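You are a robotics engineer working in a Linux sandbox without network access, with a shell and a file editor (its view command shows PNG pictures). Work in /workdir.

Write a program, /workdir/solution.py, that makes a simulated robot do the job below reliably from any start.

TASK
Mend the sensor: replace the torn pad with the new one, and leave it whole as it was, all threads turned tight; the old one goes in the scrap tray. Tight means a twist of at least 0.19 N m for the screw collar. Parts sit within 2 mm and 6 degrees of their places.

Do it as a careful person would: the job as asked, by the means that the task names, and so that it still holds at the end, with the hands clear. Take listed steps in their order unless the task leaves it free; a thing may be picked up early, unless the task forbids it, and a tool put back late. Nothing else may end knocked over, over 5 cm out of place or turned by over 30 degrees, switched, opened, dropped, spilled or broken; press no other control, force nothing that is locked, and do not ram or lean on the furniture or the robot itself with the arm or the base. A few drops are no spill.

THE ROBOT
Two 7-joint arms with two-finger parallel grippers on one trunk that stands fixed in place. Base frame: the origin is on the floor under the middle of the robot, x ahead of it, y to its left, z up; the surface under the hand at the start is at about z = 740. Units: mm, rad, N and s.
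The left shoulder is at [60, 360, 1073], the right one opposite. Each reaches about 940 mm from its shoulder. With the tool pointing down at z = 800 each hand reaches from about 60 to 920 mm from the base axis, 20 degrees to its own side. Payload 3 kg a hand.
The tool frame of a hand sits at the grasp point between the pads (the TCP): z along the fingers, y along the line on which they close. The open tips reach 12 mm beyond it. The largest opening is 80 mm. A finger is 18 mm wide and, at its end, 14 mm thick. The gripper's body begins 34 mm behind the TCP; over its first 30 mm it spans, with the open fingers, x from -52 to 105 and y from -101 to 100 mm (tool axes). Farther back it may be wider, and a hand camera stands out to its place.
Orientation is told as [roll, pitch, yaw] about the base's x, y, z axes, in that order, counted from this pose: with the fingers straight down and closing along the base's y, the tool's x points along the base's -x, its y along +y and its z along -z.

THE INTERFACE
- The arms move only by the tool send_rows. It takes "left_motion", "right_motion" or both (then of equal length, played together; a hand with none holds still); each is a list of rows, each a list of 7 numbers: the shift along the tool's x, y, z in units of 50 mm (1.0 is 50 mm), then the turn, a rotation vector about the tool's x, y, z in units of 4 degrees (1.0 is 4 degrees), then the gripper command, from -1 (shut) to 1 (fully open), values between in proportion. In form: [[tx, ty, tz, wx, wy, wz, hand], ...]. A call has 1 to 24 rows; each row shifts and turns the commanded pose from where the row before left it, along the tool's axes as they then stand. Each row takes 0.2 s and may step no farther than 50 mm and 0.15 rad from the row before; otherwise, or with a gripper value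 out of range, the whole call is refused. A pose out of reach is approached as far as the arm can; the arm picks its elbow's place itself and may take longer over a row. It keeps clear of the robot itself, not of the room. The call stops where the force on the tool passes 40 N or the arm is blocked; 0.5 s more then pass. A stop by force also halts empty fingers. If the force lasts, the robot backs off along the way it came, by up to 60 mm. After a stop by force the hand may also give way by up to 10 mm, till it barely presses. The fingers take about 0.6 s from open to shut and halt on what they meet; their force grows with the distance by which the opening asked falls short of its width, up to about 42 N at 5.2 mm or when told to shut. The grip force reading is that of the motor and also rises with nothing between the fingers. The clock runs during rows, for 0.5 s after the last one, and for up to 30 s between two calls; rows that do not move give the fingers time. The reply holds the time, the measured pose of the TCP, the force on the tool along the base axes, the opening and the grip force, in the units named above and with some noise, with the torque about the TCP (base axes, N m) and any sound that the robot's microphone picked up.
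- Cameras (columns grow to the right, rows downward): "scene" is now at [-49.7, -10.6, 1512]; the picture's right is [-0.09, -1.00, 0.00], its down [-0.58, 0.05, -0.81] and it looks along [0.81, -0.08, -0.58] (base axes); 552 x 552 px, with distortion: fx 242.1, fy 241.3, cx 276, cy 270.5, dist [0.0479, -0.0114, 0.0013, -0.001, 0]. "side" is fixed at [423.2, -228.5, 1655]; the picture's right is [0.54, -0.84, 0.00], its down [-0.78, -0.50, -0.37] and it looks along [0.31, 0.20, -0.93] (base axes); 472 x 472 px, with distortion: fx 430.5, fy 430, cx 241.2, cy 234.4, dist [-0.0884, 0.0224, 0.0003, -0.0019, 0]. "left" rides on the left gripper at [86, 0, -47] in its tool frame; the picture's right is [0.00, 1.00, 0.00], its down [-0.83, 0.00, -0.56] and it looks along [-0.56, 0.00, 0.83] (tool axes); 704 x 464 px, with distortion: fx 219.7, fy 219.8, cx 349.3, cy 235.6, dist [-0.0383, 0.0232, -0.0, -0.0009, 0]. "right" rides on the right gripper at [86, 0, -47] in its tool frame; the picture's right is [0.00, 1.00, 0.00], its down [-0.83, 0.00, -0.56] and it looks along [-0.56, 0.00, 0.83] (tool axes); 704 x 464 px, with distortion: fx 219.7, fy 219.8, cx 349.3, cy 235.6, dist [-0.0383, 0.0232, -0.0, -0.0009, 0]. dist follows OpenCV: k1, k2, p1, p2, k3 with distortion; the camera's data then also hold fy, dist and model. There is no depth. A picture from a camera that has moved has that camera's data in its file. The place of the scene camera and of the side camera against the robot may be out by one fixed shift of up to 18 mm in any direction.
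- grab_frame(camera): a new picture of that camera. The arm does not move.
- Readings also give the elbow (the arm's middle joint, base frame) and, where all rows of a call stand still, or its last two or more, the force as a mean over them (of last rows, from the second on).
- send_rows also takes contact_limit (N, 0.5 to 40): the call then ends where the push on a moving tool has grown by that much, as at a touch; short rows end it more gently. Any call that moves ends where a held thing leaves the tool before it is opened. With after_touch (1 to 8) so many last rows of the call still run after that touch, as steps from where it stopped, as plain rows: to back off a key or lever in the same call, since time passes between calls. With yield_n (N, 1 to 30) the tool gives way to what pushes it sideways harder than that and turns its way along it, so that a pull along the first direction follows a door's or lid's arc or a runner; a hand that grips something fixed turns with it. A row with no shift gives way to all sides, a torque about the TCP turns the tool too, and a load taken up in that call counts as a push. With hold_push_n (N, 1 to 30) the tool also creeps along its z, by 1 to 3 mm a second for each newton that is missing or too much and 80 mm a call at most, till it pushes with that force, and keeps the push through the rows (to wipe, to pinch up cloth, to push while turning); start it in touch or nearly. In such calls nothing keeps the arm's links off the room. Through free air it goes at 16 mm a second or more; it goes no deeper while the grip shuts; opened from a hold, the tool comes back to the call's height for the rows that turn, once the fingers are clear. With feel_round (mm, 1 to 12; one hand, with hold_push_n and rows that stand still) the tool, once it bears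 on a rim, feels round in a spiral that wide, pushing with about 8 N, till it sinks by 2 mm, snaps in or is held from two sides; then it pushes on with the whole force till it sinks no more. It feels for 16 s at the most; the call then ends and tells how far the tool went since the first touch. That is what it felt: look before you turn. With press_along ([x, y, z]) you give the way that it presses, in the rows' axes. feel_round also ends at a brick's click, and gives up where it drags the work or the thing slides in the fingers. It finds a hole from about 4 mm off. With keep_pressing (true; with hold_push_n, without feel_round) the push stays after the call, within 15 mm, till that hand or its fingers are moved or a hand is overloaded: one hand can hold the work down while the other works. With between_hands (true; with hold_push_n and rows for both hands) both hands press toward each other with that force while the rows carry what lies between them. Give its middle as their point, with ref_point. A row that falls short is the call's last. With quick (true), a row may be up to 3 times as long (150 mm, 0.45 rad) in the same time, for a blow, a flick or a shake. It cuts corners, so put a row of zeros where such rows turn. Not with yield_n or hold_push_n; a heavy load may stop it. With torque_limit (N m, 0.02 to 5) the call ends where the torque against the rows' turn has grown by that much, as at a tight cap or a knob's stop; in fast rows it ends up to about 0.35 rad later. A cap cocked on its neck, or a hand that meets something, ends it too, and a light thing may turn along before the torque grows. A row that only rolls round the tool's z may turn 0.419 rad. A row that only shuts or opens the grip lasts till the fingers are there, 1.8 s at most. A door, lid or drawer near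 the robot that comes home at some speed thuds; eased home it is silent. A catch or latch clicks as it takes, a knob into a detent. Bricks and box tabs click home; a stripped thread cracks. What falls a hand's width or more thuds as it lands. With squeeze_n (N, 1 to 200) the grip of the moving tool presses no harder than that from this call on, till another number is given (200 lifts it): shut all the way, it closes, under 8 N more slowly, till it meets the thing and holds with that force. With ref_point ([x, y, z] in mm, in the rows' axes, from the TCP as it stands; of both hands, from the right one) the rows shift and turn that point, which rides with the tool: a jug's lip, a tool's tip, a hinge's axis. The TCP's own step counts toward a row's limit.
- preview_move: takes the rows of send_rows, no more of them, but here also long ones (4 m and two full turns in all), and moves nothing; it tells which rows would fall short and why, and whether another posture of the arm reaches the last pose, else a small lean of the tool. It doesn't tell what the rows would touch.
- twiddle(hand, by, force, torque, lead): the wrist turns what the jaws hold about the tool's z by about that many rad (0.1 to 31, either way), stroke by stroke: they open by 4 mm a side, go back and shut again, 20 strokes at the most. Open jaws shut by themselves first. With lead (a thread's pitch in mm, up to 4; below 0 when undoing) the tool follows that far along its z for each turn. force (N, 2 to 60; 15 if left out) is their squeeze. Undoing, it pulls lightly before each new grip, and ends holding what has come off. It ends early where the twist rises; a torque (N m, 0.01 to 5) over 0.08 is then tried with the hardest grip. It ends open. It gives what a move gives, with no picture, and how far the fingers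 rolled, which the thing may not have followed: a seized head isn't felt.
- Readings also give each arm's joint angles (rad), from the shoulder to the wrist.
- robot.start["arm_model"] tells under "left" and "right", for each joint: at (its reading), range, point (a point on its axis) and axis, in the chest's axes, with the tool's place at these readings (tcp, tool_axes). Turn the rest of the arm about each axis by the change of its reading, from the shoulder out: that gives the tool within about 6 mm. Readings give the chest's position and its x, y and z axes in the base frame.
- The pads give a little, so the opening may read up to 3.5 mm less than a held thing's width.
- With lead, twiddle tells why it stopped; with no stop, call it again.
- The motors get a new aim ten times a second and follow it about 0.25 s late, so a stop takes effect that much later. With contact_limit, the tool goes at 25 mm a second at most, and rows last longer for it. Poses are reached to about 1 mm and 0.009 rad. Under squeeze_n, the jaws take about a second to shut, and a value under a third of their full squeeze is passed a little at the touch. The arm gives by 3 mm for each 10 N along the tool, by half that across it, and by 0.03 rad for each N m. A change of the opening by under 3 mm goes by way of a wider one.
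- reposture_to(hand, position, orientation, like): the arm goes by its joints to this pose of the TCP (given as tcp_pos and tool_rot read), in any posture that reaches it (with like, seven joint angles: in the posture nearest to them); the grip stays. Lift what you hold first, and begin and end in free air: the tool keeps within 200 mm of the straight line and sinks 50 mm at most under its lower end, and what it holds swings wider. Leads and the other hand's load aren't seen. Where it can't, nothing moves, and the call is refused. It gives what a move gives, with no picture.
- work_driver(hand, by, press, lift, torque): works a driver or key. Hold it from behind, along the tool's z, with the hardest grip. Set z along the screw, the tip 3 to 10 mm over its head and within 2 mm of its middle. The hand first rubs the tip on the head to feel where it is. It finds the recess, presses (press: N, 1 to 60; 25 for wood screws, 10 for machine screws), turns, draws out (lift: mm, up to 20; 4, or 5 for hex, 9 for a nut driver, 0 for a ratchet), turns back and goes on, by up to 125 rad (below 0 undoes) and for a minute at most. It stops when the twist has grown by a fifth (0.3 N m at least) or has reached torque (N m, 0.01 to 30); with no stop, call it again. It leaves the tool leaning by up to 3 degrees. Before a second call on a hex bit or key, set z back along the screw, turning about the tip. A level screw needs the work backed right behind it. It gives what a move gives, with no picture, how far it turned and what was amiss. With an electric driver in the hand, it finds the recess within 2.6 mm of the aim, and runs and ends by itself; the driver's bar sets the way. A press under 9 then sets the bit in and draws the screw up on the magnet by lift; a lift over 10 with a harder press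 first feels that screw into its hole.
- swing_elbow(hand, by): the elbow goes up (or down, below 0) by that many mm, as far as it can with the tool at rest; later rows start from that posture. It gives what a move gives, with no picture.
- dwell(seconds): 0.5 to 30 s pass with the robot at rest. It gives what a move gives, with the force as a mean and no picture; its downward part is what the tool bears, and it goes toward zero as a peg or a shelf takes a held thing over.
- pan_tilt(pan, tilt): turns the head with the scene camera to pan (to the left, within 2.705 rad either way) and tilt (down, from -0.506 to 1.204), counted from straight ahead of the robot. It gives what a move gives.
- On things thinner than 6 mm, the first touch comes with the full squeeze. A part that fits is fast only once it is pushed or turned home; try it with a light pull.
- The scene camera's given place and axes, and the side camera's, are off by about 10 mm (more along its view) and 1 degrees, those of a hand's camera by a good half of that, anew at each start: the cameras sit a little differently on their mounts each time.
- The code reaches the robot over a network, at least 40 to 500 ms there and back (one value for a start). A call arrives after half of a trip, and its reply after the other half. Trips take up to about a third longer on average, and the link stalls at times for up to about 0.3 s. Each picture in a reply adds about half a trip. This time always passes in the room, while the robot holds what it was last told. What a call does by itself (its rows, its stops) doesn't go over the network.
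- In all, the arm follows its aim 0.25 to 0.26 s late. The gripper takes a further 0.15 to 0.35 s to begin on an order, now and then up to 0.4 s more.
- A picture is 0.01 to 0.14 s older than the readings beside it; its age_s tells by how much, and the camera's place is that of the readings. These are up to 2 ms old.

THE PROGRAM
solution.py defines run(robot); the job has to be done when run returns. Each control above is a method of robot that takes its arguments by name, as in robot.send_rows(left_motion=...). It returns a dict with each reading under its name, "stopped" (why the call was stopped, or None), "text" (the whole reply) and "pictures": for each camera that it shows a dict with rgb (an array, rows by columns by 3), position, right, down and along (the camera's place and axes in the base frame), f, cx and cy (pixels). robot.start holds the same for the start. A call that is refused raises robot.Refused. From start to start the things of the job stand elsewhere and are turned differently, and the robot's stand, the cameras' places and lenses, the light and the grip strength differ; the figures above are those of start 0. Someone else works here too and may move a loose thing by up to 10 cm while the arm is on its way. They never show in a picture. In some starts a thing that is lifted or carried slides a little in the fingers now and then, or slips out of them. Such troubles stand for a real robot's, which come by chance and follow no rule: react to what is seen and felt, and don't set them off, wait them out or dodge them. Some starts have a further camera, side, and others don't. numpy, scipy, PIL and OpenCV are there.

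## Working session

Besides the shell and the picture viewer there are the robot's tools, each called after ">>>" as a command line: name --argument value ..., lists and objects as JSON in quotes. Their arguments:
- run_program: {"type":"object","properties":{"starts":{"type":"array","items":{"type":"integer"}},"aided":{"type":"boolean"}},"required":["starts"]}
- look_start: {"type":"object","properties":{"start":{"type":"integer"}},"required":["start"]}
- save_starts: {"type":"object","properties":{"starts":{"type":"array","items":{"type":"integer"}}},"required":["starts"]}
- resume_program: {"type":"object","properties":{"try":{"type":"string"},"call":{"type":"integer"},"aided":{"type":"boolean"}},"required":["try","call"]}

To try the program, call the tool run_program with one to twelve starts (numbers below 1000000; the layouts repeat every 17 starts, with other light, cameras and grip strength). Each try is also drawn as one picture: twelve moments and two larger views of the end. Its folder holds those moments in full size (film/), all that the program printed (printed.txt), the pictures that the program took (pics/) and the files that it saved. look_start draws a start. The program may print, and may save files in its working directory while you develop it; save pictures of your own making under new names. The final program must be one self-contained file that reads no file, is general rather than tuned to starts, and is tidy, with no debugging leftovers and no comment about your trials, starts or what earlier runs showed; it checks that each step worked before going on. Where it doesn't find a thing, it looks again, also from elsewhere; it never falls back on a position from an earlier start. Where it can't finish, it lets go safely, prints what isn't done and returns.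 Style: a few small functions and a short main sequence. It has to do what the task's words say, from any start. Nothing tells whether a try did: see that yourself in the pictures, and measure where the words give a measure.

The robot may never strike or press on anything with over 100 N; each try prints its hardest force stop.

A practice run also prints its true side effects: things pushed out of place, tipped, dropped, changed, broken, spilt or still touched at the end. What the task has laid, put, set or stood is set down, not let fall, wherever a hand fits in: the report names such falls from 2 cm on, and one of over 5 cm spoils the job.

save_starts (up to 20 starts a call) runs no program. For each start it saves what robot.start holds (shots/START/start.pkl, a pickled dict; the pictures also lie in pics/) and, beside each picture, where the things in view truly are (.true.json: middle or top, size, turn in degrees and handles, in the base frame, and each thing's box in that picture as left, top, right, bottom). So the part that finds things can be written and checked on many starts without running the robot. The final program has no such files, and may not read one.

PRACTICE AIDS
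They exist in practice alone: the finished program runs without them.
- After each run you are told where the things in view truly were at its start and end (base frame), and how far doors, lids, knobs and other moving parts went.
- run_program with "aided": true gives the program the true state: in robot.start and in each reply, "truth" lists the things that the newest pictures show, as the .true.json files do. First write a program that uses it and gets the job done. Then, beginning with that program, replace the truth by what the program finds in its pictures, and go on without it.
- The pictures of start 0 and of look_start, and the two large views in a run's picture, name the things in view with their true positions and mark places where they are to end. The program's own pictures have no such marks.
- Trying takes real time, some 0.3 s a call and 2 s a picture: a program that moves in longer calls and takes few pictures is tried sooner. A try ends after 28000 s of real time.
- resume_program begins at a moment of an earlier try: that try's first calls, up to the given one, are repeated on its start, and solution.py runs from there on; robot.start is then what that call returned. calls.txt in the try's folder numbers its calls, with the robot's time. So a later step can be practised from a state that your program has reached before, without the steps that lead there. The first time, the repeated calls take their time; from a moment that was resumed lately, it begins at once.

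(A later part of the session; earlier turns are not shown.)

View /workdir/pics/m_scene.png

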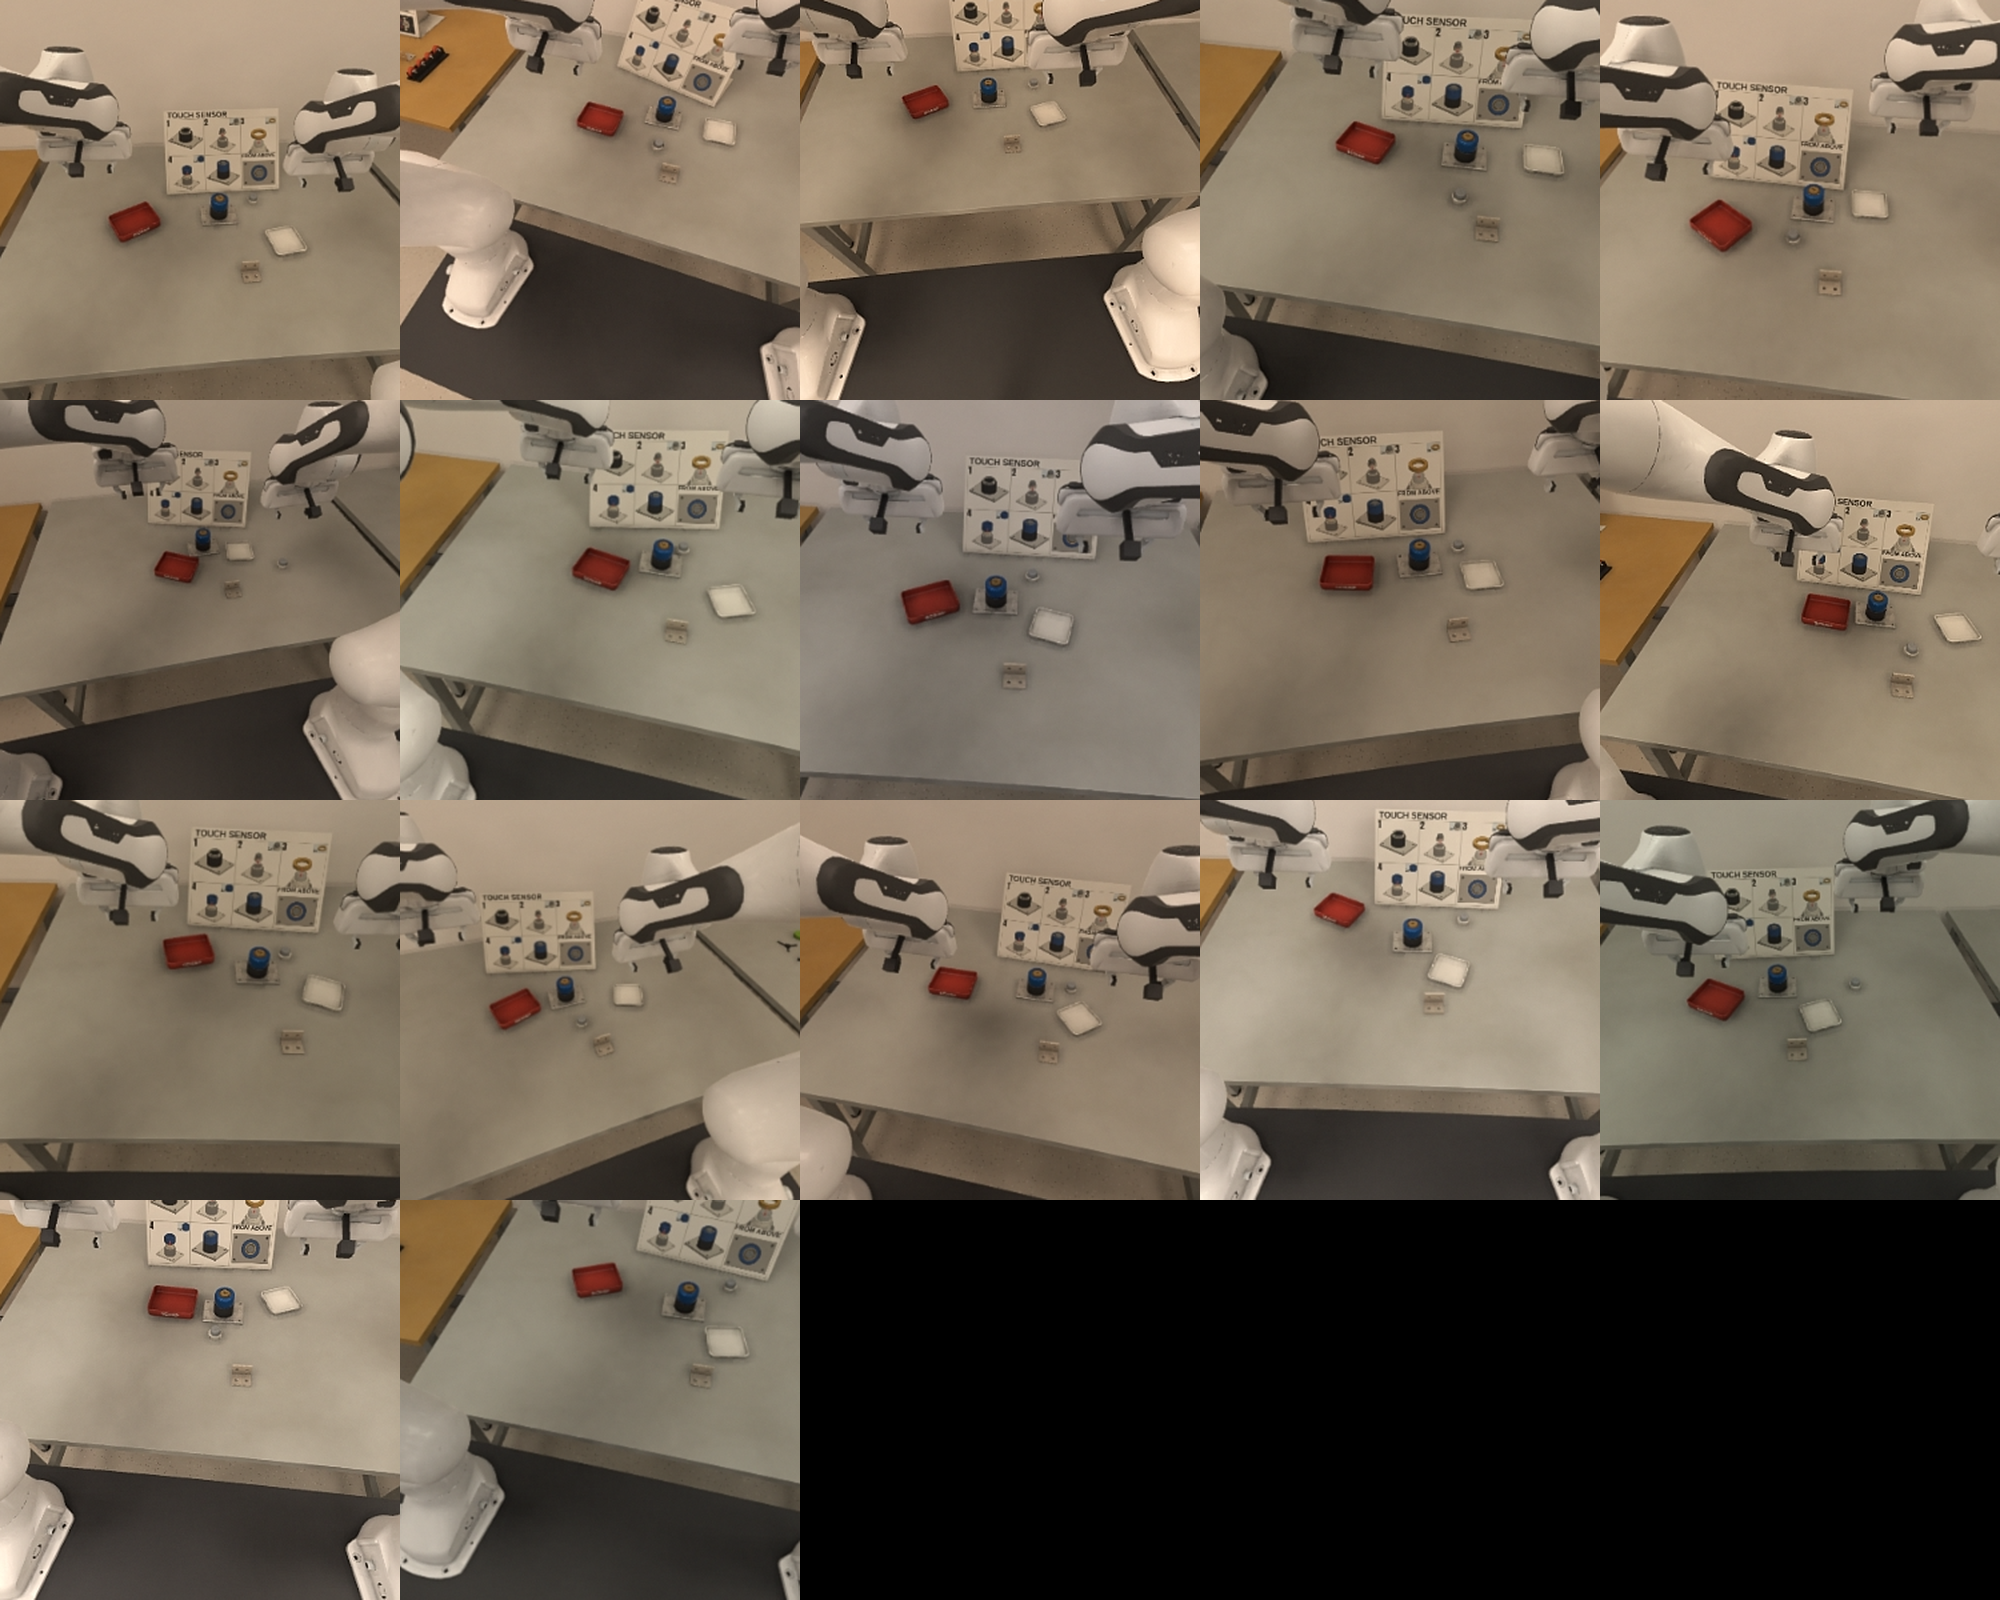

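View /workdir/pics/card.png

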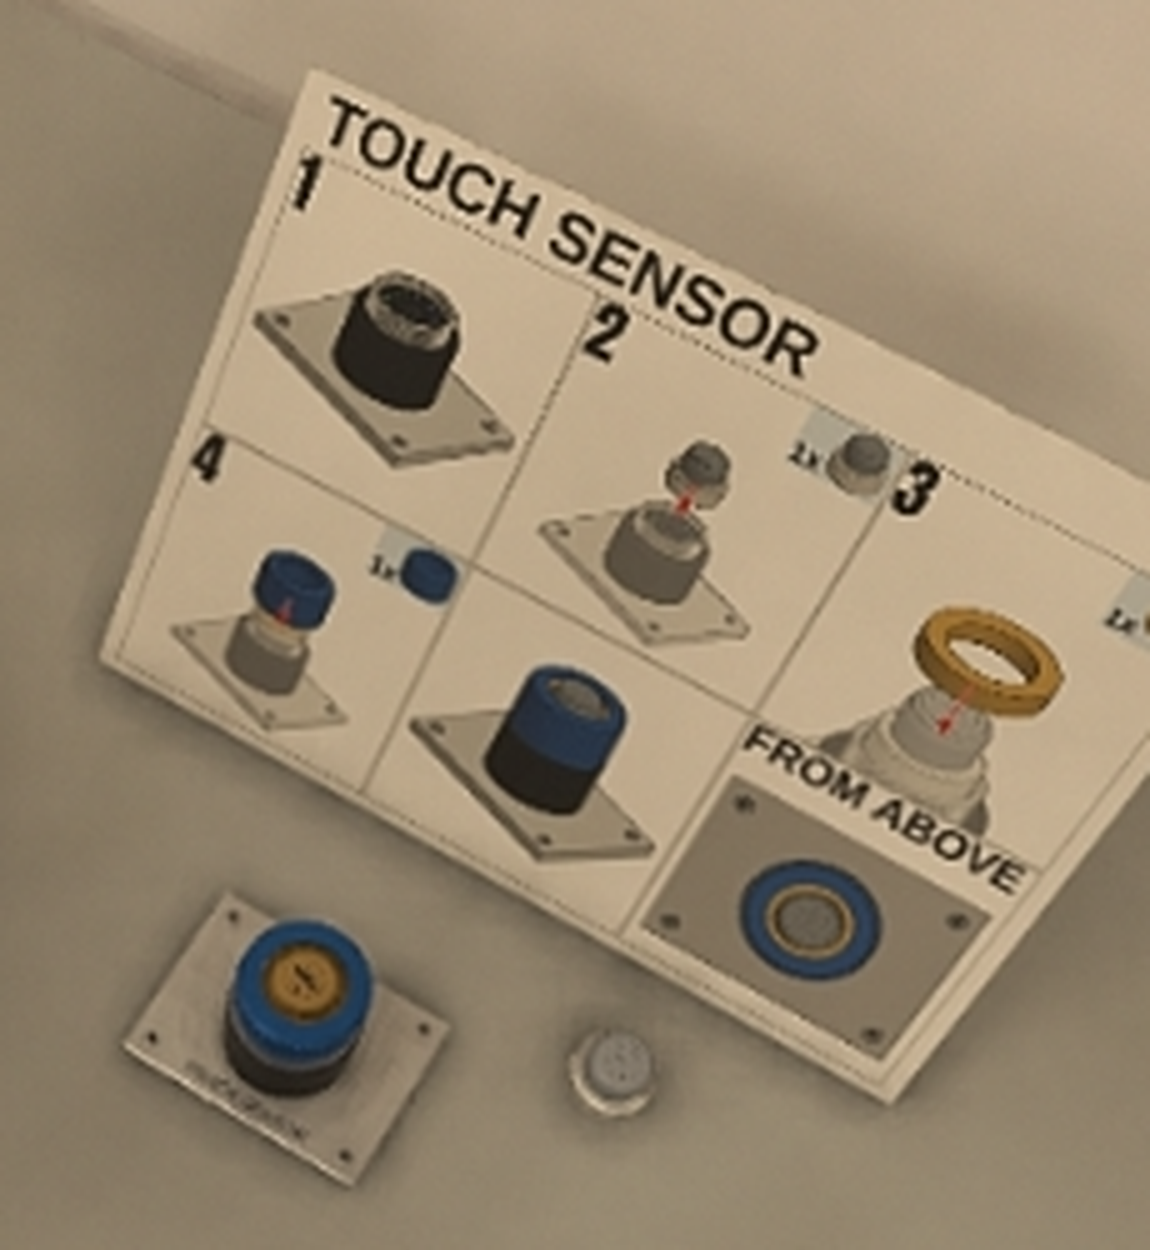

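```bash
cd /workdir; mkdir -p dev; cat > dev/lib0.py <<'E'
import numpy as np, cv2, time, pickle
from scipy.spatial.transform import Rotation as Rot
DOWN=np.diag([-1.,1.,-1.])
def ori(yaw=0,pitch=0,roll=0): return Rot.from_euler('xyz',[roll,pitch,yaw]).as_matrix()@DOWN
class Arm:
    def __init__(s,robot,side,grip=1.0):
        s.robot=robot; s.side=side; s.last=robot.start; s.grip=grip
    def get(s,k): return np.array(s.last[f'{s.side}_{k}'])
    @property
    def pos(s): return s.get('tcp_pos')
    @property
    def R(s): return Rot.from_euler('xyz',s.get('tool_rot')).as_matrix()@DOWN
    def report(s,tag):
        l=s.last
        print(tag,'t',l['time_s'],'p',s.get('tcp_pos'),'r',s.get('tool_rot'),'F',s.get('wrist_force'),'T',s.get('wrist_torque'),'w',s.get('grip_width'),'g',s.get('grip_force'),'stop',l['stopped'],'pics',list(l.get('pictures',{})))
        extra=[x for x in l['text'].split('\n') if not x.startswith(('left_','right_','chest','head pan','time_s'))]
        if extra: print('     >>',' | '.join(extra))
    def rows(s,rows,tag='rows',**kw):
        s.last=s.robot.send_rows(**{f'{s.side}_motion':[[float(v) for v in r] for r in rows]},**kw); s.report(tag); return s.last
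    def call(s,name,**kw):
        s.last=getattr(s.robot,name)(**kw); s.report(name); return s.last
    def move(s,p,R=None,step=40,turn=0.14,still=0,tag='move',**kw):
        p0,R0=s.pos,s.R
        R=R0 if R is None else R
        d=np.array(p,float)-p0; w=Rot.from_matrix(R0.T@R).as_rotvec()
        if np.linalg.norm(w[:2])<0.02: turn=0.35
        n=int(max(1,np.ceil(np.linalg.norm(d)/step),np.ceil(np.linalg.norm(w)/turn)))
        rows=[]
        for i in range(n):
            Ri=R0@Rot.from_rotvec(w*i/n).as_matrix()
            rows.append([*(Ri.T@d/n/50),*(np.degrees(w)/n/4),s.grip])
        rows+=[[0]*6+[s.grip]]*still
        for i in range(0,len(rows),24):
            r=s.rows(rows[i:i+24],tag,**kw)
            if r['stopped']: break
        return r
    def jaws(s,mm,n=3,**kw):
        s.grip=mm/40-1
        return s.rows([[0]*6+[s.grip]]*n,'jaws',**kw)
    def snap(s,name=None,cam=None):
        r=s.robot.grab_frame(camera=cam or s.side)
        if name: pickle.dump(r,open(f'{name}.pkl','wb'))
        return r
def truth(r):
    t=r['truth']
    if isinstance(t,dict): t=t['things']
    return {x['name']:x for x in t}
E
cat > dev/e1.py <<'E'
def run(robot):
    print(robot.start['truth'])
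    print([a for a in dir(robot) if not a.startswith('_')])
    T=truth(robot.start)
    a=Arm(robot,'right')
    c=np.array(T['screw collar']['centre']); n=np.array(T['new pad']['centre'])
    a.move([c[0],c[1],950],ori())
    print(a.last['text']); print(a.last.keys())
    a.snap('a1')
    a.move([c[0],c[1],880],ori()); a.snap('a2')
    a.move([c[0],c[1],845],ori()); a.snap('a3')
    a.move([c[0]+40,c[1],845],ori()); a.snap('a4')
    a.move([c[0]+40,c[1],900],ori()); a.snap('a5')
    a.move([n[0],n[1],900],ori()); a.snap('b1')
    a.move([n[0],n[1],830],ori()); a.snap('b2')
    a.move([n[0],n[1],790],ori()); a.snap('b3')
    a.move([n[0],n[1],760],ori()); a.snap('b4')
    a.move([n[0],n[1],900],ori())
    a.move([c[0]-50,c[1],950],ori(0,-0.7)); a.snap('c1')
E
cat dev/lib0.py dev/e1.py > solution.py
```

```text
(no output)
```

>>> run_program --starts '[0]' --aided true

```text
start 0: the program ran to its end; ended at 26 s after 21 calls; force stops 0; side effects: none; picture: runs/002_start0/film.png
truly, at the start (base frame, mm): new pad middle [783.0, -282.0, 755.0], turned 145.0 degrees; clamp ring middle [720.0, -150.0, 810.0], turned -90.0 degrees; screw collar middle [720.0, -150.0, 802.0], turned -90.0 degrees; torn pad middle [720.0, -150.0, 807.0], turned -90.0 degrees; scrap top [698.0, 128.0, 744.0], turned -62.0 degrees; spares dish middle [592.0, -343.0, 747.0], turned -81.0 degrees; cradle bracket middle [480.0, -210.0, 760.0], turned 91.0 degrees; scrap tray middle [698.0, 128.0, 754.0], turned -62.0 degrees
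truly, at the end (base frame, mm): new pad middle [783.0, -282.0, 755.0], turned 145.0 degrees; clamp ring middle [720.0, -150.0, 810.0], turned -90.0 degrees; screw collar middle [720.0, -150.0, 802.0], turned -90.0 degrees; torn pad middle [720.0, -150.0, 807.0], turned -90.0 degrees; scrap top [698.0, 128.0, 744.0], turned -62.0 degrees; cradle bracket middle [480.0, -210.0, 760.0], turned 91.0 degrees; touch sensor leaflet middle [934.0, -184.0, 873.0], turned -89.0 degrees; spares dish middle [592.0, -343.0, 747.0], turned -81.0 degrees; scrap tray middle [698.0, 128.0, 754.0], turned -62.0 degrees
2, 1.0]]
head pan, tilt: [-0.093, 0.618]
dict_keys(['stopped', 'text', 'time_s', 'left_tcp_pos', 'left_tool_rot', 'left_wrist_force', 'left_wrist_torque', 'left_grip_width', 'left_grip_force', 'left_joint angles', 'left_elbow', 'right_tcp_pos', 'right_tool_rot', 'right_wrist_force', 'right_wrist_torque', 'right_grip_width', 'right_grip_force', 'right_joint angles', 'right_elbow', "right joints allow a turn about the tool's z of", 'chest position', 'chest axes', 'head pan, tilt', 'truth', 'pictures'])
move t 4.7 p [ 718.9 -149.2  878.6] r [0. 0. 0.] F [ 0.4 -0.6 -0.6] T [ 0.    0.   -0.02] w 79.8 g 0.0 stop None pics []
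     >> right joints allow a turn about the tool's z of: [2.094, -4.363]
move t 6.9 p [ 719.  -150.   844.6] r [0. 0. 0.] F [ 0.4  0.5 -0.3] T [-0.03 -0.03  0.  ] w 79.8 g 0.1 stop None pics []
     >> right joints allow a turn about the tool's z of: [2.094, -4.363]
move t 9.1 p [ 759.9 -150.7  844.7] r [0.    0.002 0.   ] F [-0.4 -0.5  1.1] T [-0.02  0.    0.01] w 79.8 g 0.0 stop None pics []
     >> right joints allow a turn about the tool's z of: [2.094, -4.363]
move t 11.5 p [ 760.7 -150.6  899. ] r [ 0.    -0.003  0.   ] F [ 0.4 -0.1 -1.2] T [-0.03  0.02  0.01] w 79.8 g 0.0 stop None pics []
     >> right joints allow a turn about the tool's z of: [1.92, -4.363]
move t 14.1 p [ 785.2 -283.9  902.1] r [ 0.003 -0.002  0.002] F [ 0.1  0.6 -0.7] T [-0.02  0.    0.01] w 79.8 g 0.1 stop None pics []
     >> right joints allow a turn about the tool's z of: [2.094, -4.189]
move t 16.3 p [ 782.9 -282.9  829.4] r [0. 0. 0.] F [-0.4 -0.5  0.9] T [0.   0.03 0.02] w 79.8 g 0.1 stop None pics []
     >> right joints allow a turn about the tool's z of: [2.269, -4.189]
move t 18.3 p [ 781.9 -279.8  791.1] r [0. 0. 0.] F [0.3 0.  1.1] T [-0.05  0.03  0.03] w 79.8 g 0.0 stop None pics []
     >> right joints allow a turn about the tool's z of: [2.269, -4.189]
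move t 20.5 p [ 782.8 -283.7  759. ] r [0.    0.002 0.   ] F [ 0.1  0.4 -0.1] T [0.02 0.02 0.01] w 79.8 g 0.0 stop None pics []
     >> right joints allow a turn about the tool's z of: [2.269, -4.189]
move t 23.1 p [ 783.7 -280.2  897.6] r [0.    0.002 0.   ] F [ 0.3 -0.5 -0.4] T [-0.01  0.04  0.03] w 79.8 g 0.1 stop None pics []
     >> right joints allow a turn about the tool's z of: [2.094, -4.189]
move t 25.4 p [ 667.3 -150.6  952.6] r [ 0.009 -0.707 -0.01 ] F [0.6 0.5 0.1] T [0.03 0.03 0.03] w 79.8 g 0.2 stop None pics []
     >> right joints allow a turn about the tool's z of: [2.618, -5.236]
```

```bash
cd /workdir; ls runs/002_start0 runs/002_start0/*; cat runs/002_start0/printed.txt | head -60; cat runs/002_start0/calls.txt
```

```text
runs/002_start0/a1.pkl
runs/002_start0/a2.pkl
runs/002_start0/a3.pkl
runs/002_start0/a4.pkl
runs/002_start0/a5.pkl
runs/002_start0/b1.pkl
runs/002_start0/b2.pkl
runs/002_start0/b3.pkl
runs/002_start0/b4.pkl
runs/002_start0/c1.pkl
runs/002_start0/calls.txt
runs/002_start0/film.png
runs/002_start0/printed.txt
runs/002_start0/solution.py

runs/002_start0:
a1.pkl
a2.pkl
a3.pkl
a4.pkl
a5.pkl
b1.pkl
b2.pkl
b3.pkl
b4.pkl
c1.pkl
calls.txt
film
film.png
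pics
printed.txt
solution.py

runs/002_start0/film:
00_0s.png
01_0s.png
02_5s.png
03_5s.png
04_11s.png
05_11s.png
06_17s.png
07_17s.png
08_23s.png
09_23s.png
10_26s.png
11_26s.png

runs/002_start0/pics:
000_left.json
000_left.png
000_right.json
000_right.png
000_scene.json
000_scene.png
000_side.json
000_side.png
002_right.json
002_right.png
004_right.json
004_right.png
007_right.json
007_right.png
009_right.json
009_right.png
012_right.json
012_right.png
014_right.json
014_right.png
016_right.json
016_right.png
019_right.json
019_right.png
021_right.json
021_right.png
025_right.json
025_right.png
[{'name': 'new pad', 'centre': [783.0, -282.0, 755.0], 'size': [38.0, 38.0, 30.0], 'yaw': 145.0, 'tilt': 0, 'foot_top_z': [740.0, 770.0]}, {'name': 'clamp ring', 'centre': [720.0, -150.0, 810.0], 'size': [45.0, 45.0, 9.0], 'yaw': -90.0, 'tilt': 0, 'foot_top_z': [806.0, 815.0]}, {'name': 'screw collar', 'centre': [720.0, -150.0, 802.0], 'size': [58.0, 58.0, 33.0], 'yaw': -90.0, 'tilt': 0, 'foot_top_z': [786.0, 819.0]}, {'name': 'torn pad', 'centre': [720.0, -150.0, 807.0], 'size': [38.0, 38.0, 30.0], 'yaw': -90.0, 'tilt': 0, 'foot_top_z': [792.0, 822.0]}, {'name': 'scrap', 'top': [698.0, 128.0, 744.0], 'size': [134.0, 104.0], 'yaw': -62.0}, {'name': 'spares dish', 'centre': [592.0, -343.0, 747.0], 'size': [100.0, 100.0, 14.0], 'yaw': -81.0, 'tilt': 0, 'foot_top_z': [740.0, 754.0]}, {'name': 'cradle bracket', 'centre': [480.0, -210.0, 760.0], 'size': [50.0, 40.0, 40.0], 'yaw': 91.0, 'tilt': 0, 'foot_top_z': [740.0, 780.0]}, {'name': 'scrap tray', 'centre': [698.0, 128.0, 754.0], 'size': [140.0, 110.0, 28.0], 'yaw': -62.0, 'tilt': 0, 'foot_top_z': [740.0, 768.0]}]
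['Refused', 'start']
move t 2.4 p [ 721.2 -148.9  950.9] r [-0.002  0.002 -0.002] F [-0.5 -0.7  0.4] T [-0.01 -0.01  0.01] w 79.8 g 0.1 stop None pics []
     >> right joints allow a turn about the tool's z of: [1.92, -4.363]
time_s: 2.4
left_tcp_pos: [581.6, 194.7, 1057.0]
left_tool_rot: [0.0, 0.0, 0.0]
left_wrist_force: [0.6, -0.4, -0.2]
left_wrist_torque: [0.03, -0.02, 0.02]
left_grip_width: 79.8
left_grip_force: 0.0
left_joint angles: [0.215, 0.014, 0.093, 2.091, -0.002, 1.037, 0.307]
left_elbow: [139.5, 332.8, 1389.8]
right_tcp_pos: [721.2, -148.9, 950.9]
right_tool_rot: [-0.002, 0.002, -0.002]
right_wrist_force: [-0.5, -0.7, 0.4]
right_wrist_torque: [-0.01, -0.01, 0.01]
right_grip_width: 79.8
right_grip_force: 0.1
right_joint angles: [0.202, 0.571, 0.129, 1.574, -0.084, 1.007, 0.36]
right_elbow: [291.1, -303.4, 1295.9]
right joints allow a turn about the tool's z of: [1.92, -4.363]
chest position: [-0.3, -0.3, 1072.9]
chest axes: [[1.0, 0.0, 0.0002], [0.0, 1.0, 0.0002], [-0.0002, -0.0002, 1.0]]
head pan, tilt: [-0.093, 0.618]
dict_keys(['stopped', 'text', 'time_s', 'left_tcp_pos', 'left_tool_rot', 'left_wrist_force', 'left_wrist_torque', 'left_grip_width', 'left_grip_force', 'left_joint angles', 'left_elbow', 'right_tcp_pos', 'right_tool_rot', 'right_wrist_force', 'right_wrist_torque', 'right_grip_width', 'right_grip_force', 'right_joint angles', 'right_elbow', "right joints allow a turn about the tool's z of", 'chest position', 'chest axes', 'head pan, tilt', 'truth', 'pictures'])
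move t 4.7 p [ 718.9 -149.2  878.6] r [0. 0. 0.] F [ 0.4 -0.6 -0.6] T [ 0.    0.   -0.02] w 79.8 g 0.0 stop None pics []
     >> right joints allow a turn about the tool's z of: [2.094, -4.363]
move t 6.9 p [ 719.  -150.   844.6] r [0. 0. 0.] F [ 0.4  0.5 -0.3] T [-0.03 -0.03  0.  ] w 79.8 g 0.1 stop None pics []
     >> right joints allow a turn about the tool's z of: [2.094, -4.363]
move t 9.1 p [ 759.9 -150.7  844.7] r [0.    0.002 0.   ] F [-0.4 -0.5  1.1] T [-0.02  0.    0.01] w 79.8 g 0.0 stop None pics []
     >> right joints allow a turn about the tool's z of: [2.094, -4.363]
move t 11.5 p [ 760.7 -150.6  899. ] r [ 0.    -0.003  0.   ] F [ 0.4 -0.1 -1.2] T [-0.03  0.02  0.01] w 79.8 g 0.0 stop None pics []
     >> right joints allow a turn about the tool's z of: [1.92, -4.363]
move t 14.1 p [ 785.2 -283.9  902.1] r [ 0.003 -0.002  0.002] F [ 0.1  0.6 -0.7] T [-0.02  0.    0.01] w 79.8 g 0.1 stop None pics []
     >> right joints allow a turn about the tool's z of: [2.094, -4.189]
move t 16.3 p [ 782.9 -282.9  829.4] r [0. 0. 0.] F [-0.4 -0.5  0.9] T [0.   0.03 0.02] w 79.8 g 0.1 stop None pics []
     >> right joints allow a turn about the tool's z of: [2.269, -4.189]
move t 18.3 p [ 781.9 -279.8  791.1] r [0. 0. 0.] F [0.3 0.  1.1] T [-0.05  0.03  0.03] w 79.8 g 0.0 stop None pics []
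     >> right joints allow a turn about the tool's z of: [2.269, -4.189]
move t 20.5 p [ 782.8 -283.7  759. ] r [0.    0.002 0.   ] F [ 0.1  0.4 -0.1] T [0.02 0.02 0.01] w 79.8 g 0.0 stop None pics []
     >> right joints allow a turn about the tool's z of: [2.269, -4.189]
move t 23.1 p [ 783.7 -280.2  897.6] r [0.    0.002 0.   ] F [ 0.3 -0.5 -0.4] T [-0.01  0.04  0.03] w 79.8 g 0.1 stop None pics []
     >> right joints allow a turn about the tool's z of: [2.094, -4.189]
move t 25.4 p [ 667.3 -150.6  952.6] r [ 0.009 -0.707 -0.01 ] F [0.6 0.5 0.1] T [0.03 0.03 0.03] w 79.8 g 0.2 stop None pics []
     >> right joints allow a turn about the tool's z of: [2.618, -5.236]
1 2.4 s send_rows
2 2.9 s grab_frame
3 4.7 s send_rows
4 5.2 s grab_frame
5 6.9 s send_rows
6 7.4 s grab_frame
7 9.1 s send_rows
8 9.7 s grab_frame
9 11.5 s send_rows
10 12.0 s grab_frame
11 14.1 s send_rows
12 14.6 s grab_frame
13 16.3 s send_rows
14 16.9 s grab_frame
15 18.3 s send_rows
16 18.9 s grab_frame
17 20.5 s send_rows
18 21.0 s grab_frame
19 23.1 s send_rows
20 25.4 s send_rows
21 25.9 s grab_frame
```

```bash
cd /workdir; cat > mont.py <<'E'
import sys
from PIL import Image, ImageDraw
# usage: mont.py out cols scale x0 y0 x1 y1 files...
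out=sys.argv[1]; cols=int(sys.argv[2]); sc=float(sys.argv[3]); box=tuple(map(int,sys.argv[4:8])); fs=sys.argv[8:]
w=int((box[2]-box[0])*sc); h=int((box[3]-box[1])*sc)
W=Image.new('RGB',(cols*w,-(-len(fs)//cols)*h))
for i,f in enumerate(fs):
    im=Image.open(f).convert('RGB').crop(box).resize((w,h),Image.LANCZOS)
    ImageDraw.Draw(im).text((3,3),f.replace('runs/','').replace('pics/',''),fill=(255,255,0))
    W.paste(im,((i%cols)*w,(i//cols)*h))
W.save('pics/'+out)
E
P=runs/002_start0/pics; python3 mont.py m1.png 3 2 190 60 510 420 $P/002_right.png $P/004_right.png $P/007_right.png $P/009_right.png $P/012_right.png $P/025_right.png
python3 mont.py m2.png 2 2.4 190 60 510 420 $P/014_right.png $P/016_right.png $P/019_right.png $P/021_right.png
```

```text
(no output)
```

View /workdir/pics/m1.png

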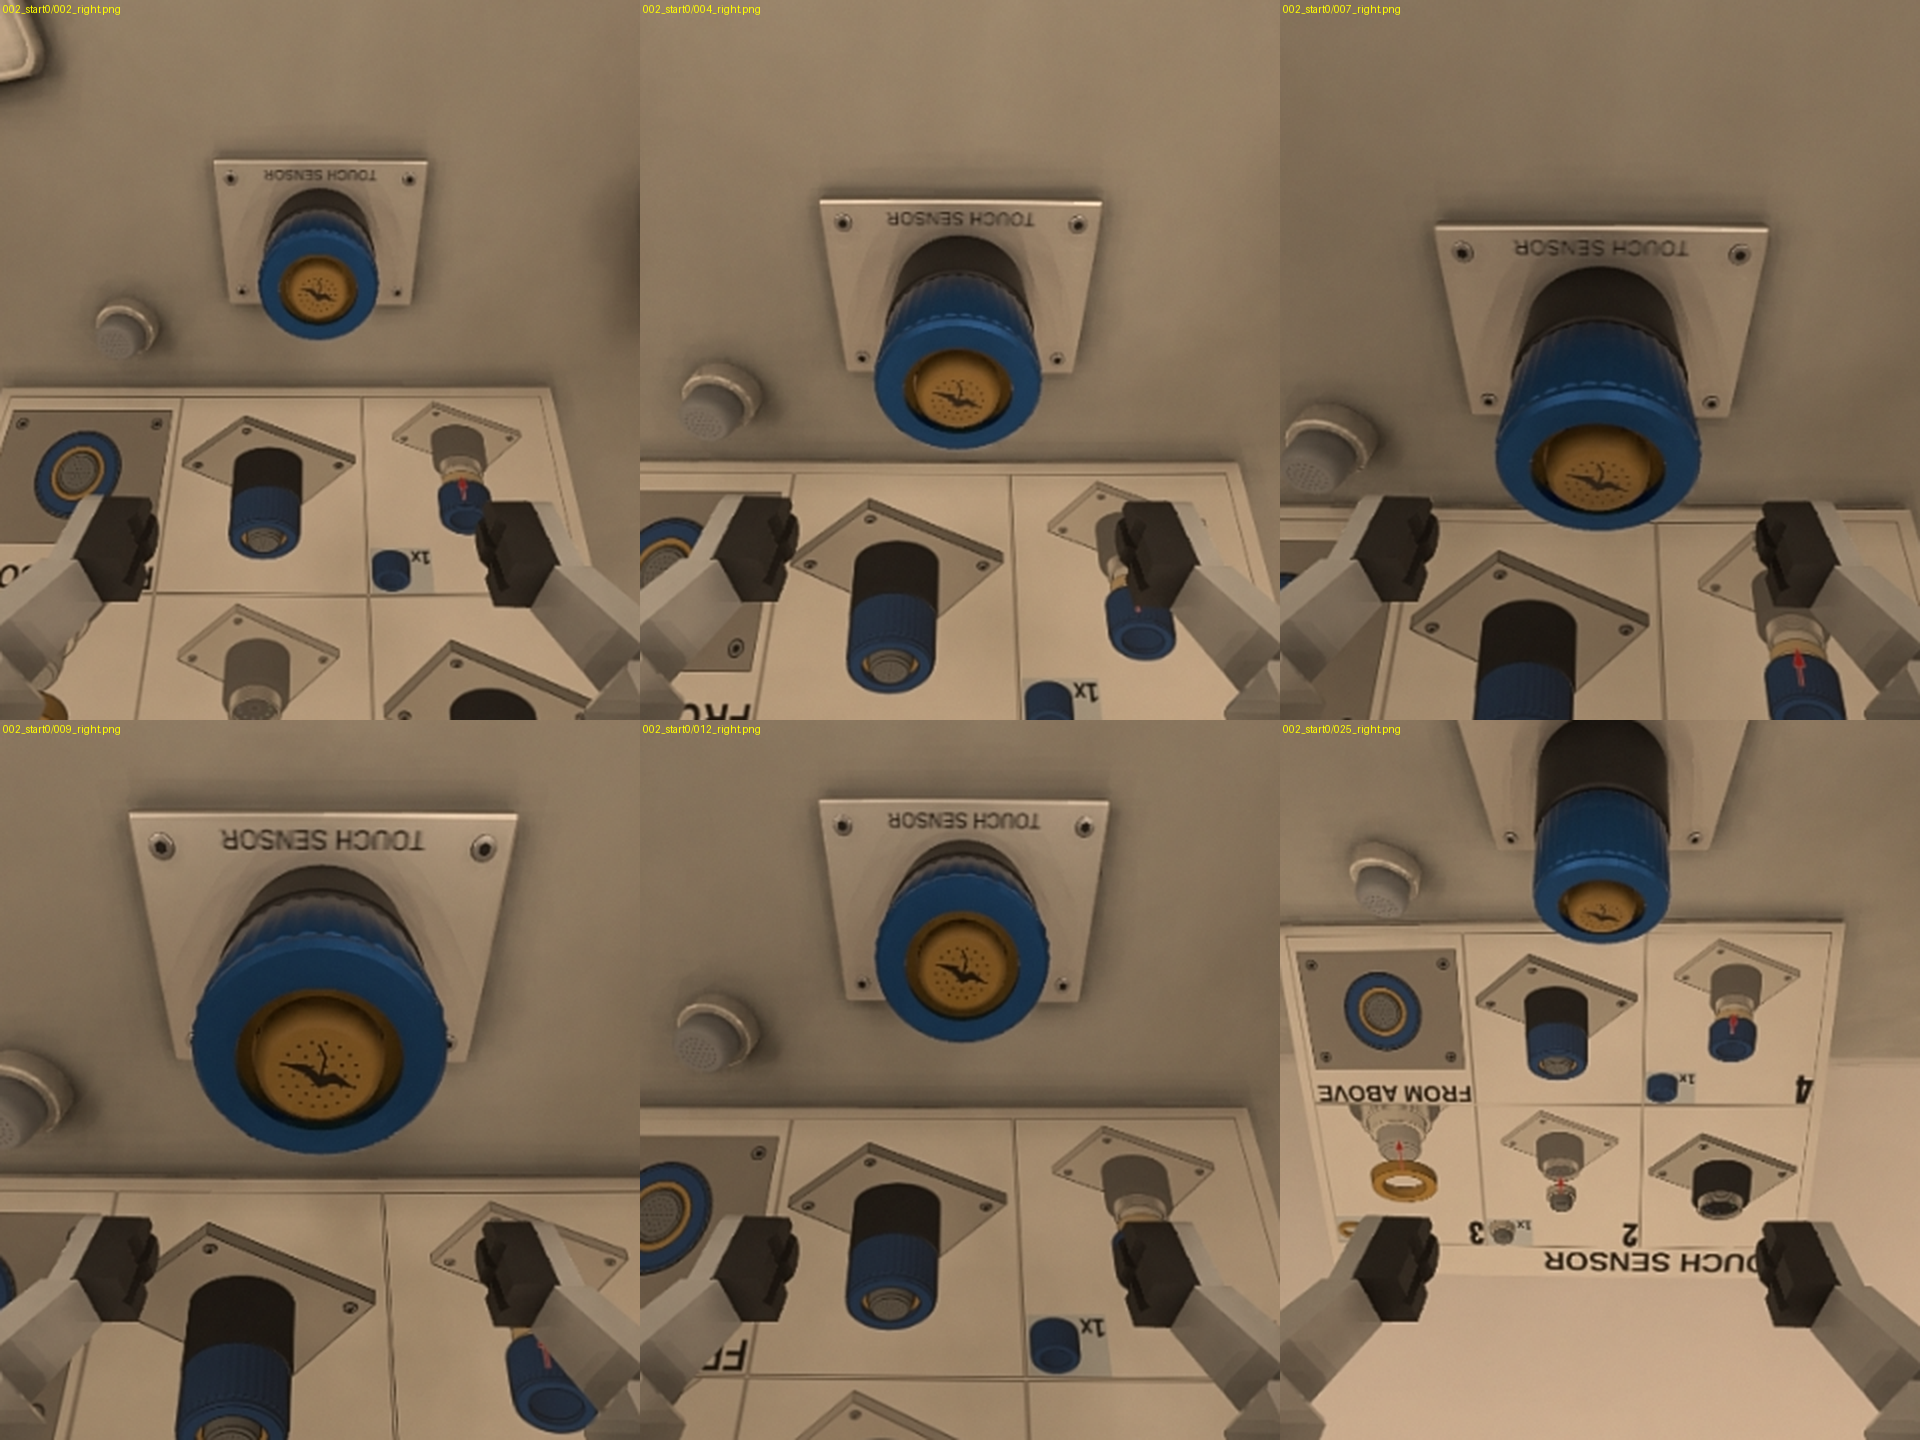

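View /workdir/pics/m2.png

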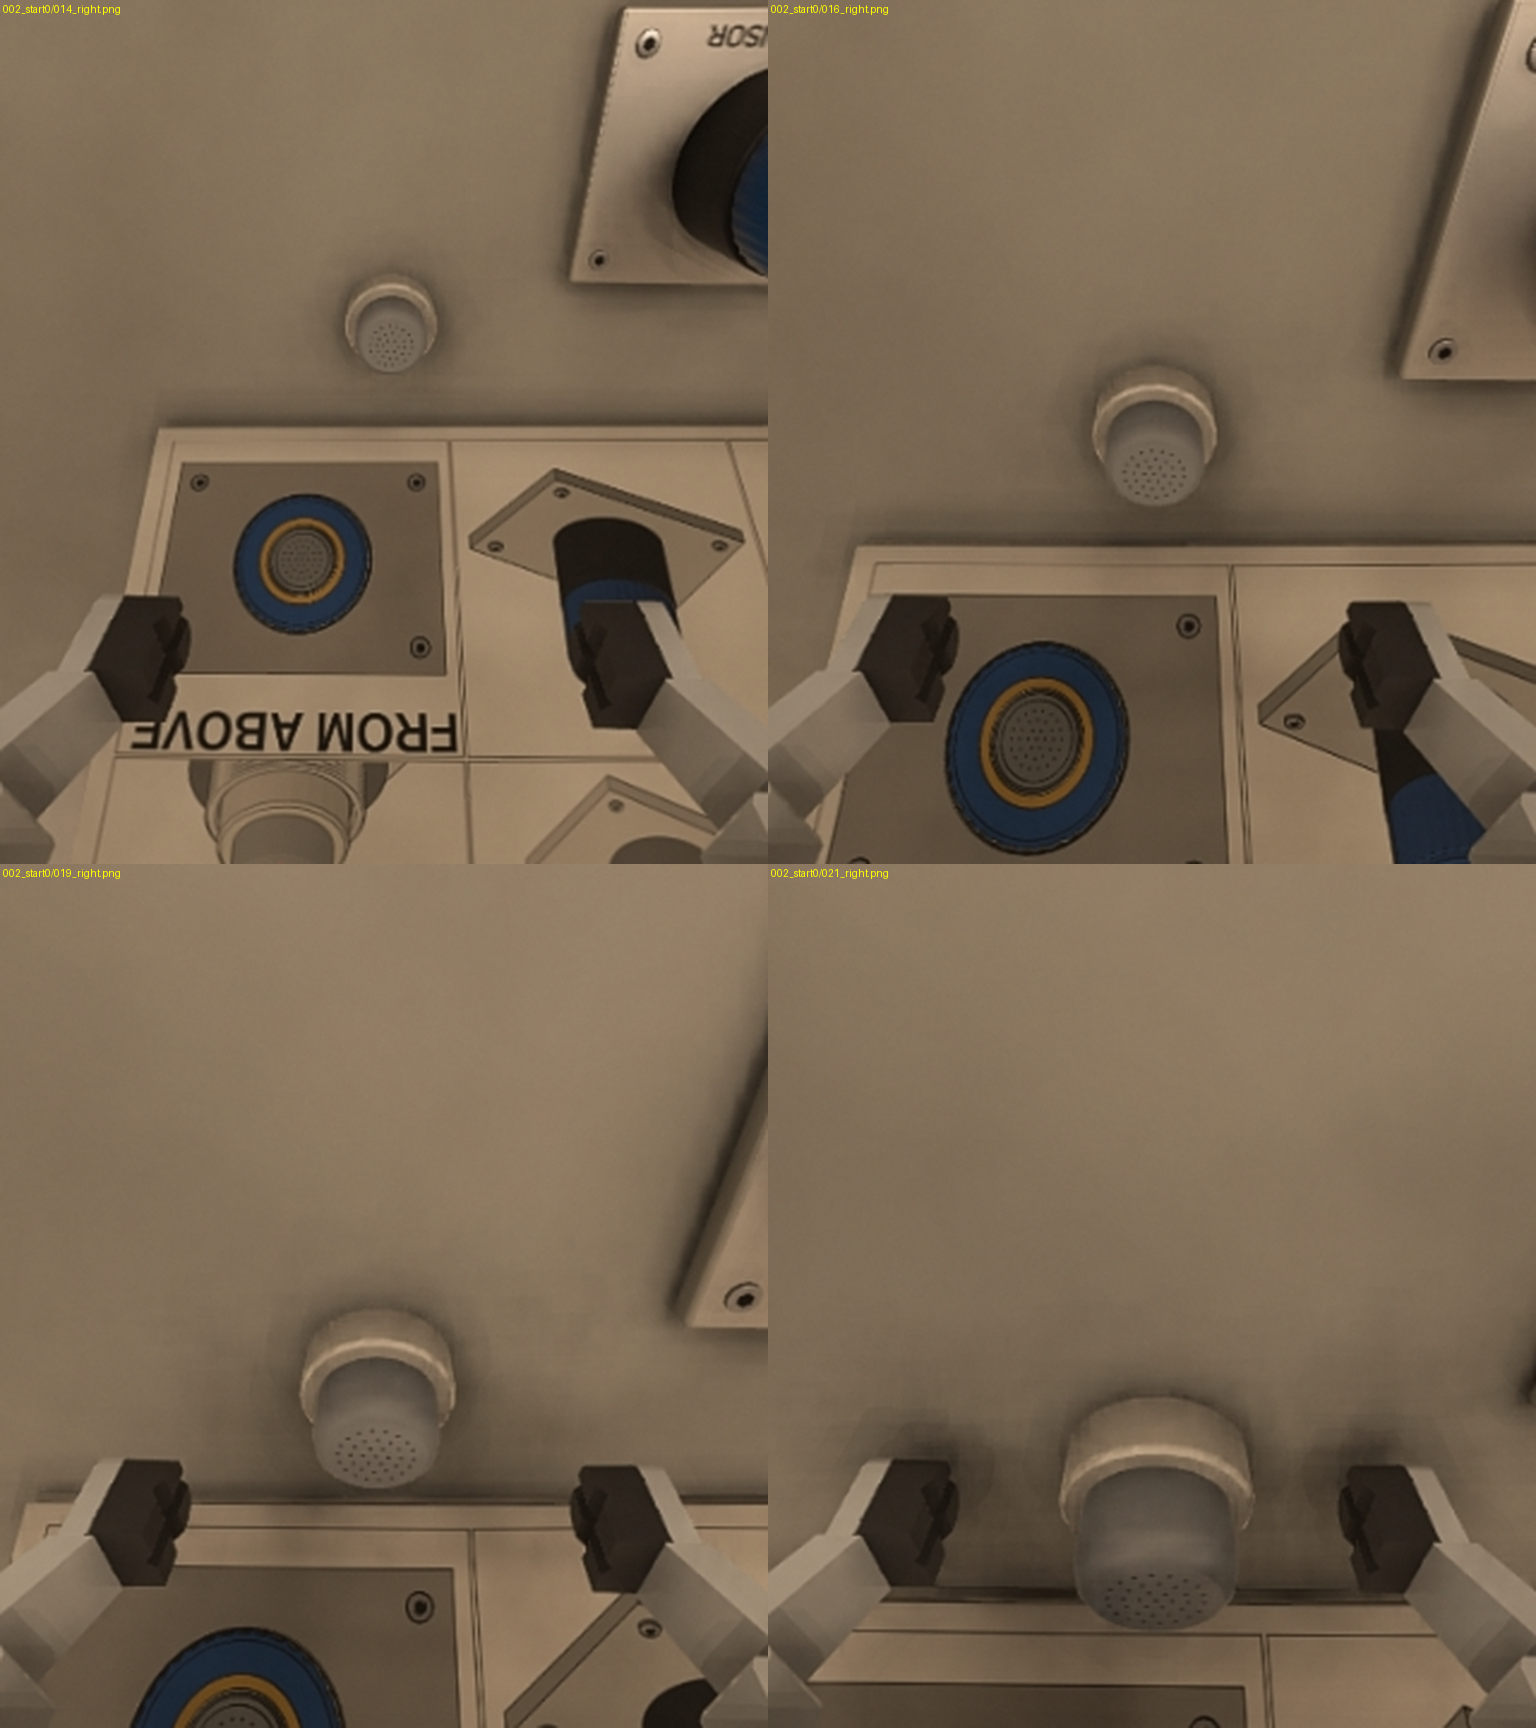

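```bash
cd /workdir; cat > dev/e2.py <<'E'
def show(r):
    for n,t in truth(r).items():
        if n in('screw collar','clamp ring','torn pad','new pad'): print('      *',n,t['centre'],t['yaw'],t['tilt'],t['foot_top_z'])
def run(robot):
    T=truth(robot.start)
    a=Arm(robot,'right')
    c=np.array(T['screw collar']['centre']); n=np.array(T['new pad']['centre'])
    a.move([c[0],c[1],900],ori())
    a.rows([[0]*6+[1]]*3)
    a.rows([[0]*6+[1]]*3)
    a.move([c[0],c[1],900],ori())
    a.move([c[0],c[1],900],ori())
    a.move([c[0],c[1],850],ori(),still=2)
    a.move([c[0],c[1],850],ori(),still=2)
    a.move([c[0],c[1],806],ori(),still=2,step=15)
    a.snap('a1')
    a.jaws(0,5,squeeze_n=20)
    a.snap('a2')
    for i in range(4):
        a.call('twiddle',hand='right',by=-3.14,force=40,lead=-2)
        show(a.snap())
E
cat dev/lib0.py dev/e2.py > solution.py
```

```text
(no output)
```

>>> run_program --starts '[0]' --aided true

```text
start 0: the program ran to its end; ended at 100 s after 19 calls; force stops 0; side effects: none; picture: runs/003_start0/film.png
truly, at the start (base frame, mm): new pad middle [783.0, -282.0, 755.0], turned 145.0 degrees; clamp ring middle [720.0, -150.0, 810.0], turned -90.0 degrees; screw collar middle [720.0, -150.0, 802.0], turned -90.0 degrees; torn pad middle [720.0, -150.0, 807.0], turned -90.0 degrees; scrap top [698.0, 128.0, 744.0], turned -62.0 degrees; spares dish middle [592.0, -343.0, 747.0], turned -81.0 degrees; cradle bracket middle [480.0, -210.0, 760.0], turned 91.0 degrees; scrap tray middle [698.0, 128.0, 754.0], turned -62.0 degrees
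truly, at the end (base frame, mm): new pad middle [783.0, -282.0, 755.0], turned 145.0 degrees; clamp ring middle [720.0, -150.0, 810.0], turned -90.0 degrees; screw collar middle [720.0, -150.0, 805.0], turned -90.0 degrees; torn pad middle [720.0, -150.0, 807.0], turned -90.0 degrees; scrap top [698.0, 128.0, 744.0], turned -62.0 degrees; touch sensor leaflet middle [934.0, -184.0, 873.0], turned -89.0 degrees; spares dish middle [592.0, -343.0, 747.0], turned -81.0 degrees; cradle bracket middle [480.0, -210.0, 760.0], turned 91.0 degrees; scrap tray middle [698.0, 128.0, 754.0], turned -62.0 degrees
1 -0.01 -0.02] w 79.8 g 0.0 stop None pics []
     >> right joints allow a turn about the tool's z of: [2.094, -4.363]
move t 11.5 p [ 720.2 -149.7  849.5] r [0. 0. 0.] F [-0.7  0.2  0.3] T [0.01 0.01 0.01] w 79.8 g 0.0 stop None pics []
     >> right joints allow a turn about the tool's z of: [2.094, -4.363]
move t 13.6 p [ 718.8 -149.1  805.9] r [0. 0. 0.] F [ 0.1 -0.3 -0.6] T [ 0.02 -0.03 -0.01] w 79.8 g 0.0 stop None pics []
     >> right joints allow a turn about the tool's z of: [2.094, -4.363]
jaws t 18.0 p [ 718.9 -150.2  806.1] r [-0.002  0.    -0.002] F [-0.1 -2.8  0.6] T [ 0.   -0.03  0.04] w 57.9 g 16.4 stop None pics []
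     >> right joints allow a turn about the tool's z of: [2.094, -4.363]
twiddle t 37.7 p [ 720.9 -150.1  806.8] r [-2.000e-03  2.000e-03  3.127e+00] F [ 0.5 -1.1  0.3] T [0.02 0.01 0.03] w 72.5 g 0.1 stop None pics []
     >> fingers rolled: -3.142 | strokes: 3
      * new pad [783.0, -282.0, 755.0] 145.0 0 [740.0, 770.0]
      * clamp ring [720.0, -150.0, 810.0] -90.0 0 [806.0, 815.0]
      * screw collar [720.0, -150.0, 803.0] 90.0 0 [787.0, 820.0]
      * torn pad [720.0, -150.0, 807.0] -90.0 0 [792.0, 822.0]
twiddle t 58.3 p [ 720.  -150.2  807.6] r [ 2.000e-03 -2.000e-03  3.133e+00] F [0.2 0.5 0.1] T [-0.02 -0.04  0.03] w 72.5 g 0.2 stop None pics []
     >> fingers rolled: -3.142 | strokes: 2
      * new pad [783.0, -282.0, 755.0] 145.0 0 [740.0, 770.0]
      * clamp ring [720.0, -150.0, 810.0] -90.0 0 [806.0, 815.0]
      * screw collar [720.0, -150.0, 804.0] -90.0 0 [788.0, 820.0]
      * torn pad [720.0, -150.0, 807.0] -90.0 0 [792.0, 822.0]
twiddle t 79.1 p [ 720.4 -150.1  808.5] r [4.000e-03 2.000e-03 3.131e+00] F [-0.3  0.4 -0.4] T [ 0.03 -0.05 -0.01] w 72.5 g 0.1 stop None pics []
     >> fingers rolled: -3.142 | strokes: 2
      * new pad [783.0, -282.0, 755.0] 145.0 0 [740.0, 770.0]
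      * clamp ring [720.0, -150.0, 810.0] -90.0 0 [806.0, 815.0]
      * screw collar [720.0, -150.0, 805.0] 90.0 0 [788.0, 821.0]
      * torn pad [720.0, -150.0, 807.0] -90.0 0 [792.0, 822.0]
twiddle t 99.2 p [ 720.3 -150.2  809.4] r [-2.000e-03  9.000e-03  3.133e+00] F [0.5 0.  0.4] T [ 0.   -0.01  0.02] w 72.6 g 0.1 stop None pics []
     >> fingers rolled: -3.142 | strokes: 2
      * new pad [783.0, -282.0, 755.0] 145.0 0 [740.0, 770.0]
      * clamp ring [720.0, -150.0, 810.0] -90.0 0 [806.0, 815.0]
      * screw collar [720.0, -150.0, 805.0] -90.0 0 [789.0, 822.0]
      * torn pad [720.0, -150.0, 807.0] -90.0 0 [792.0, 822.0]
```

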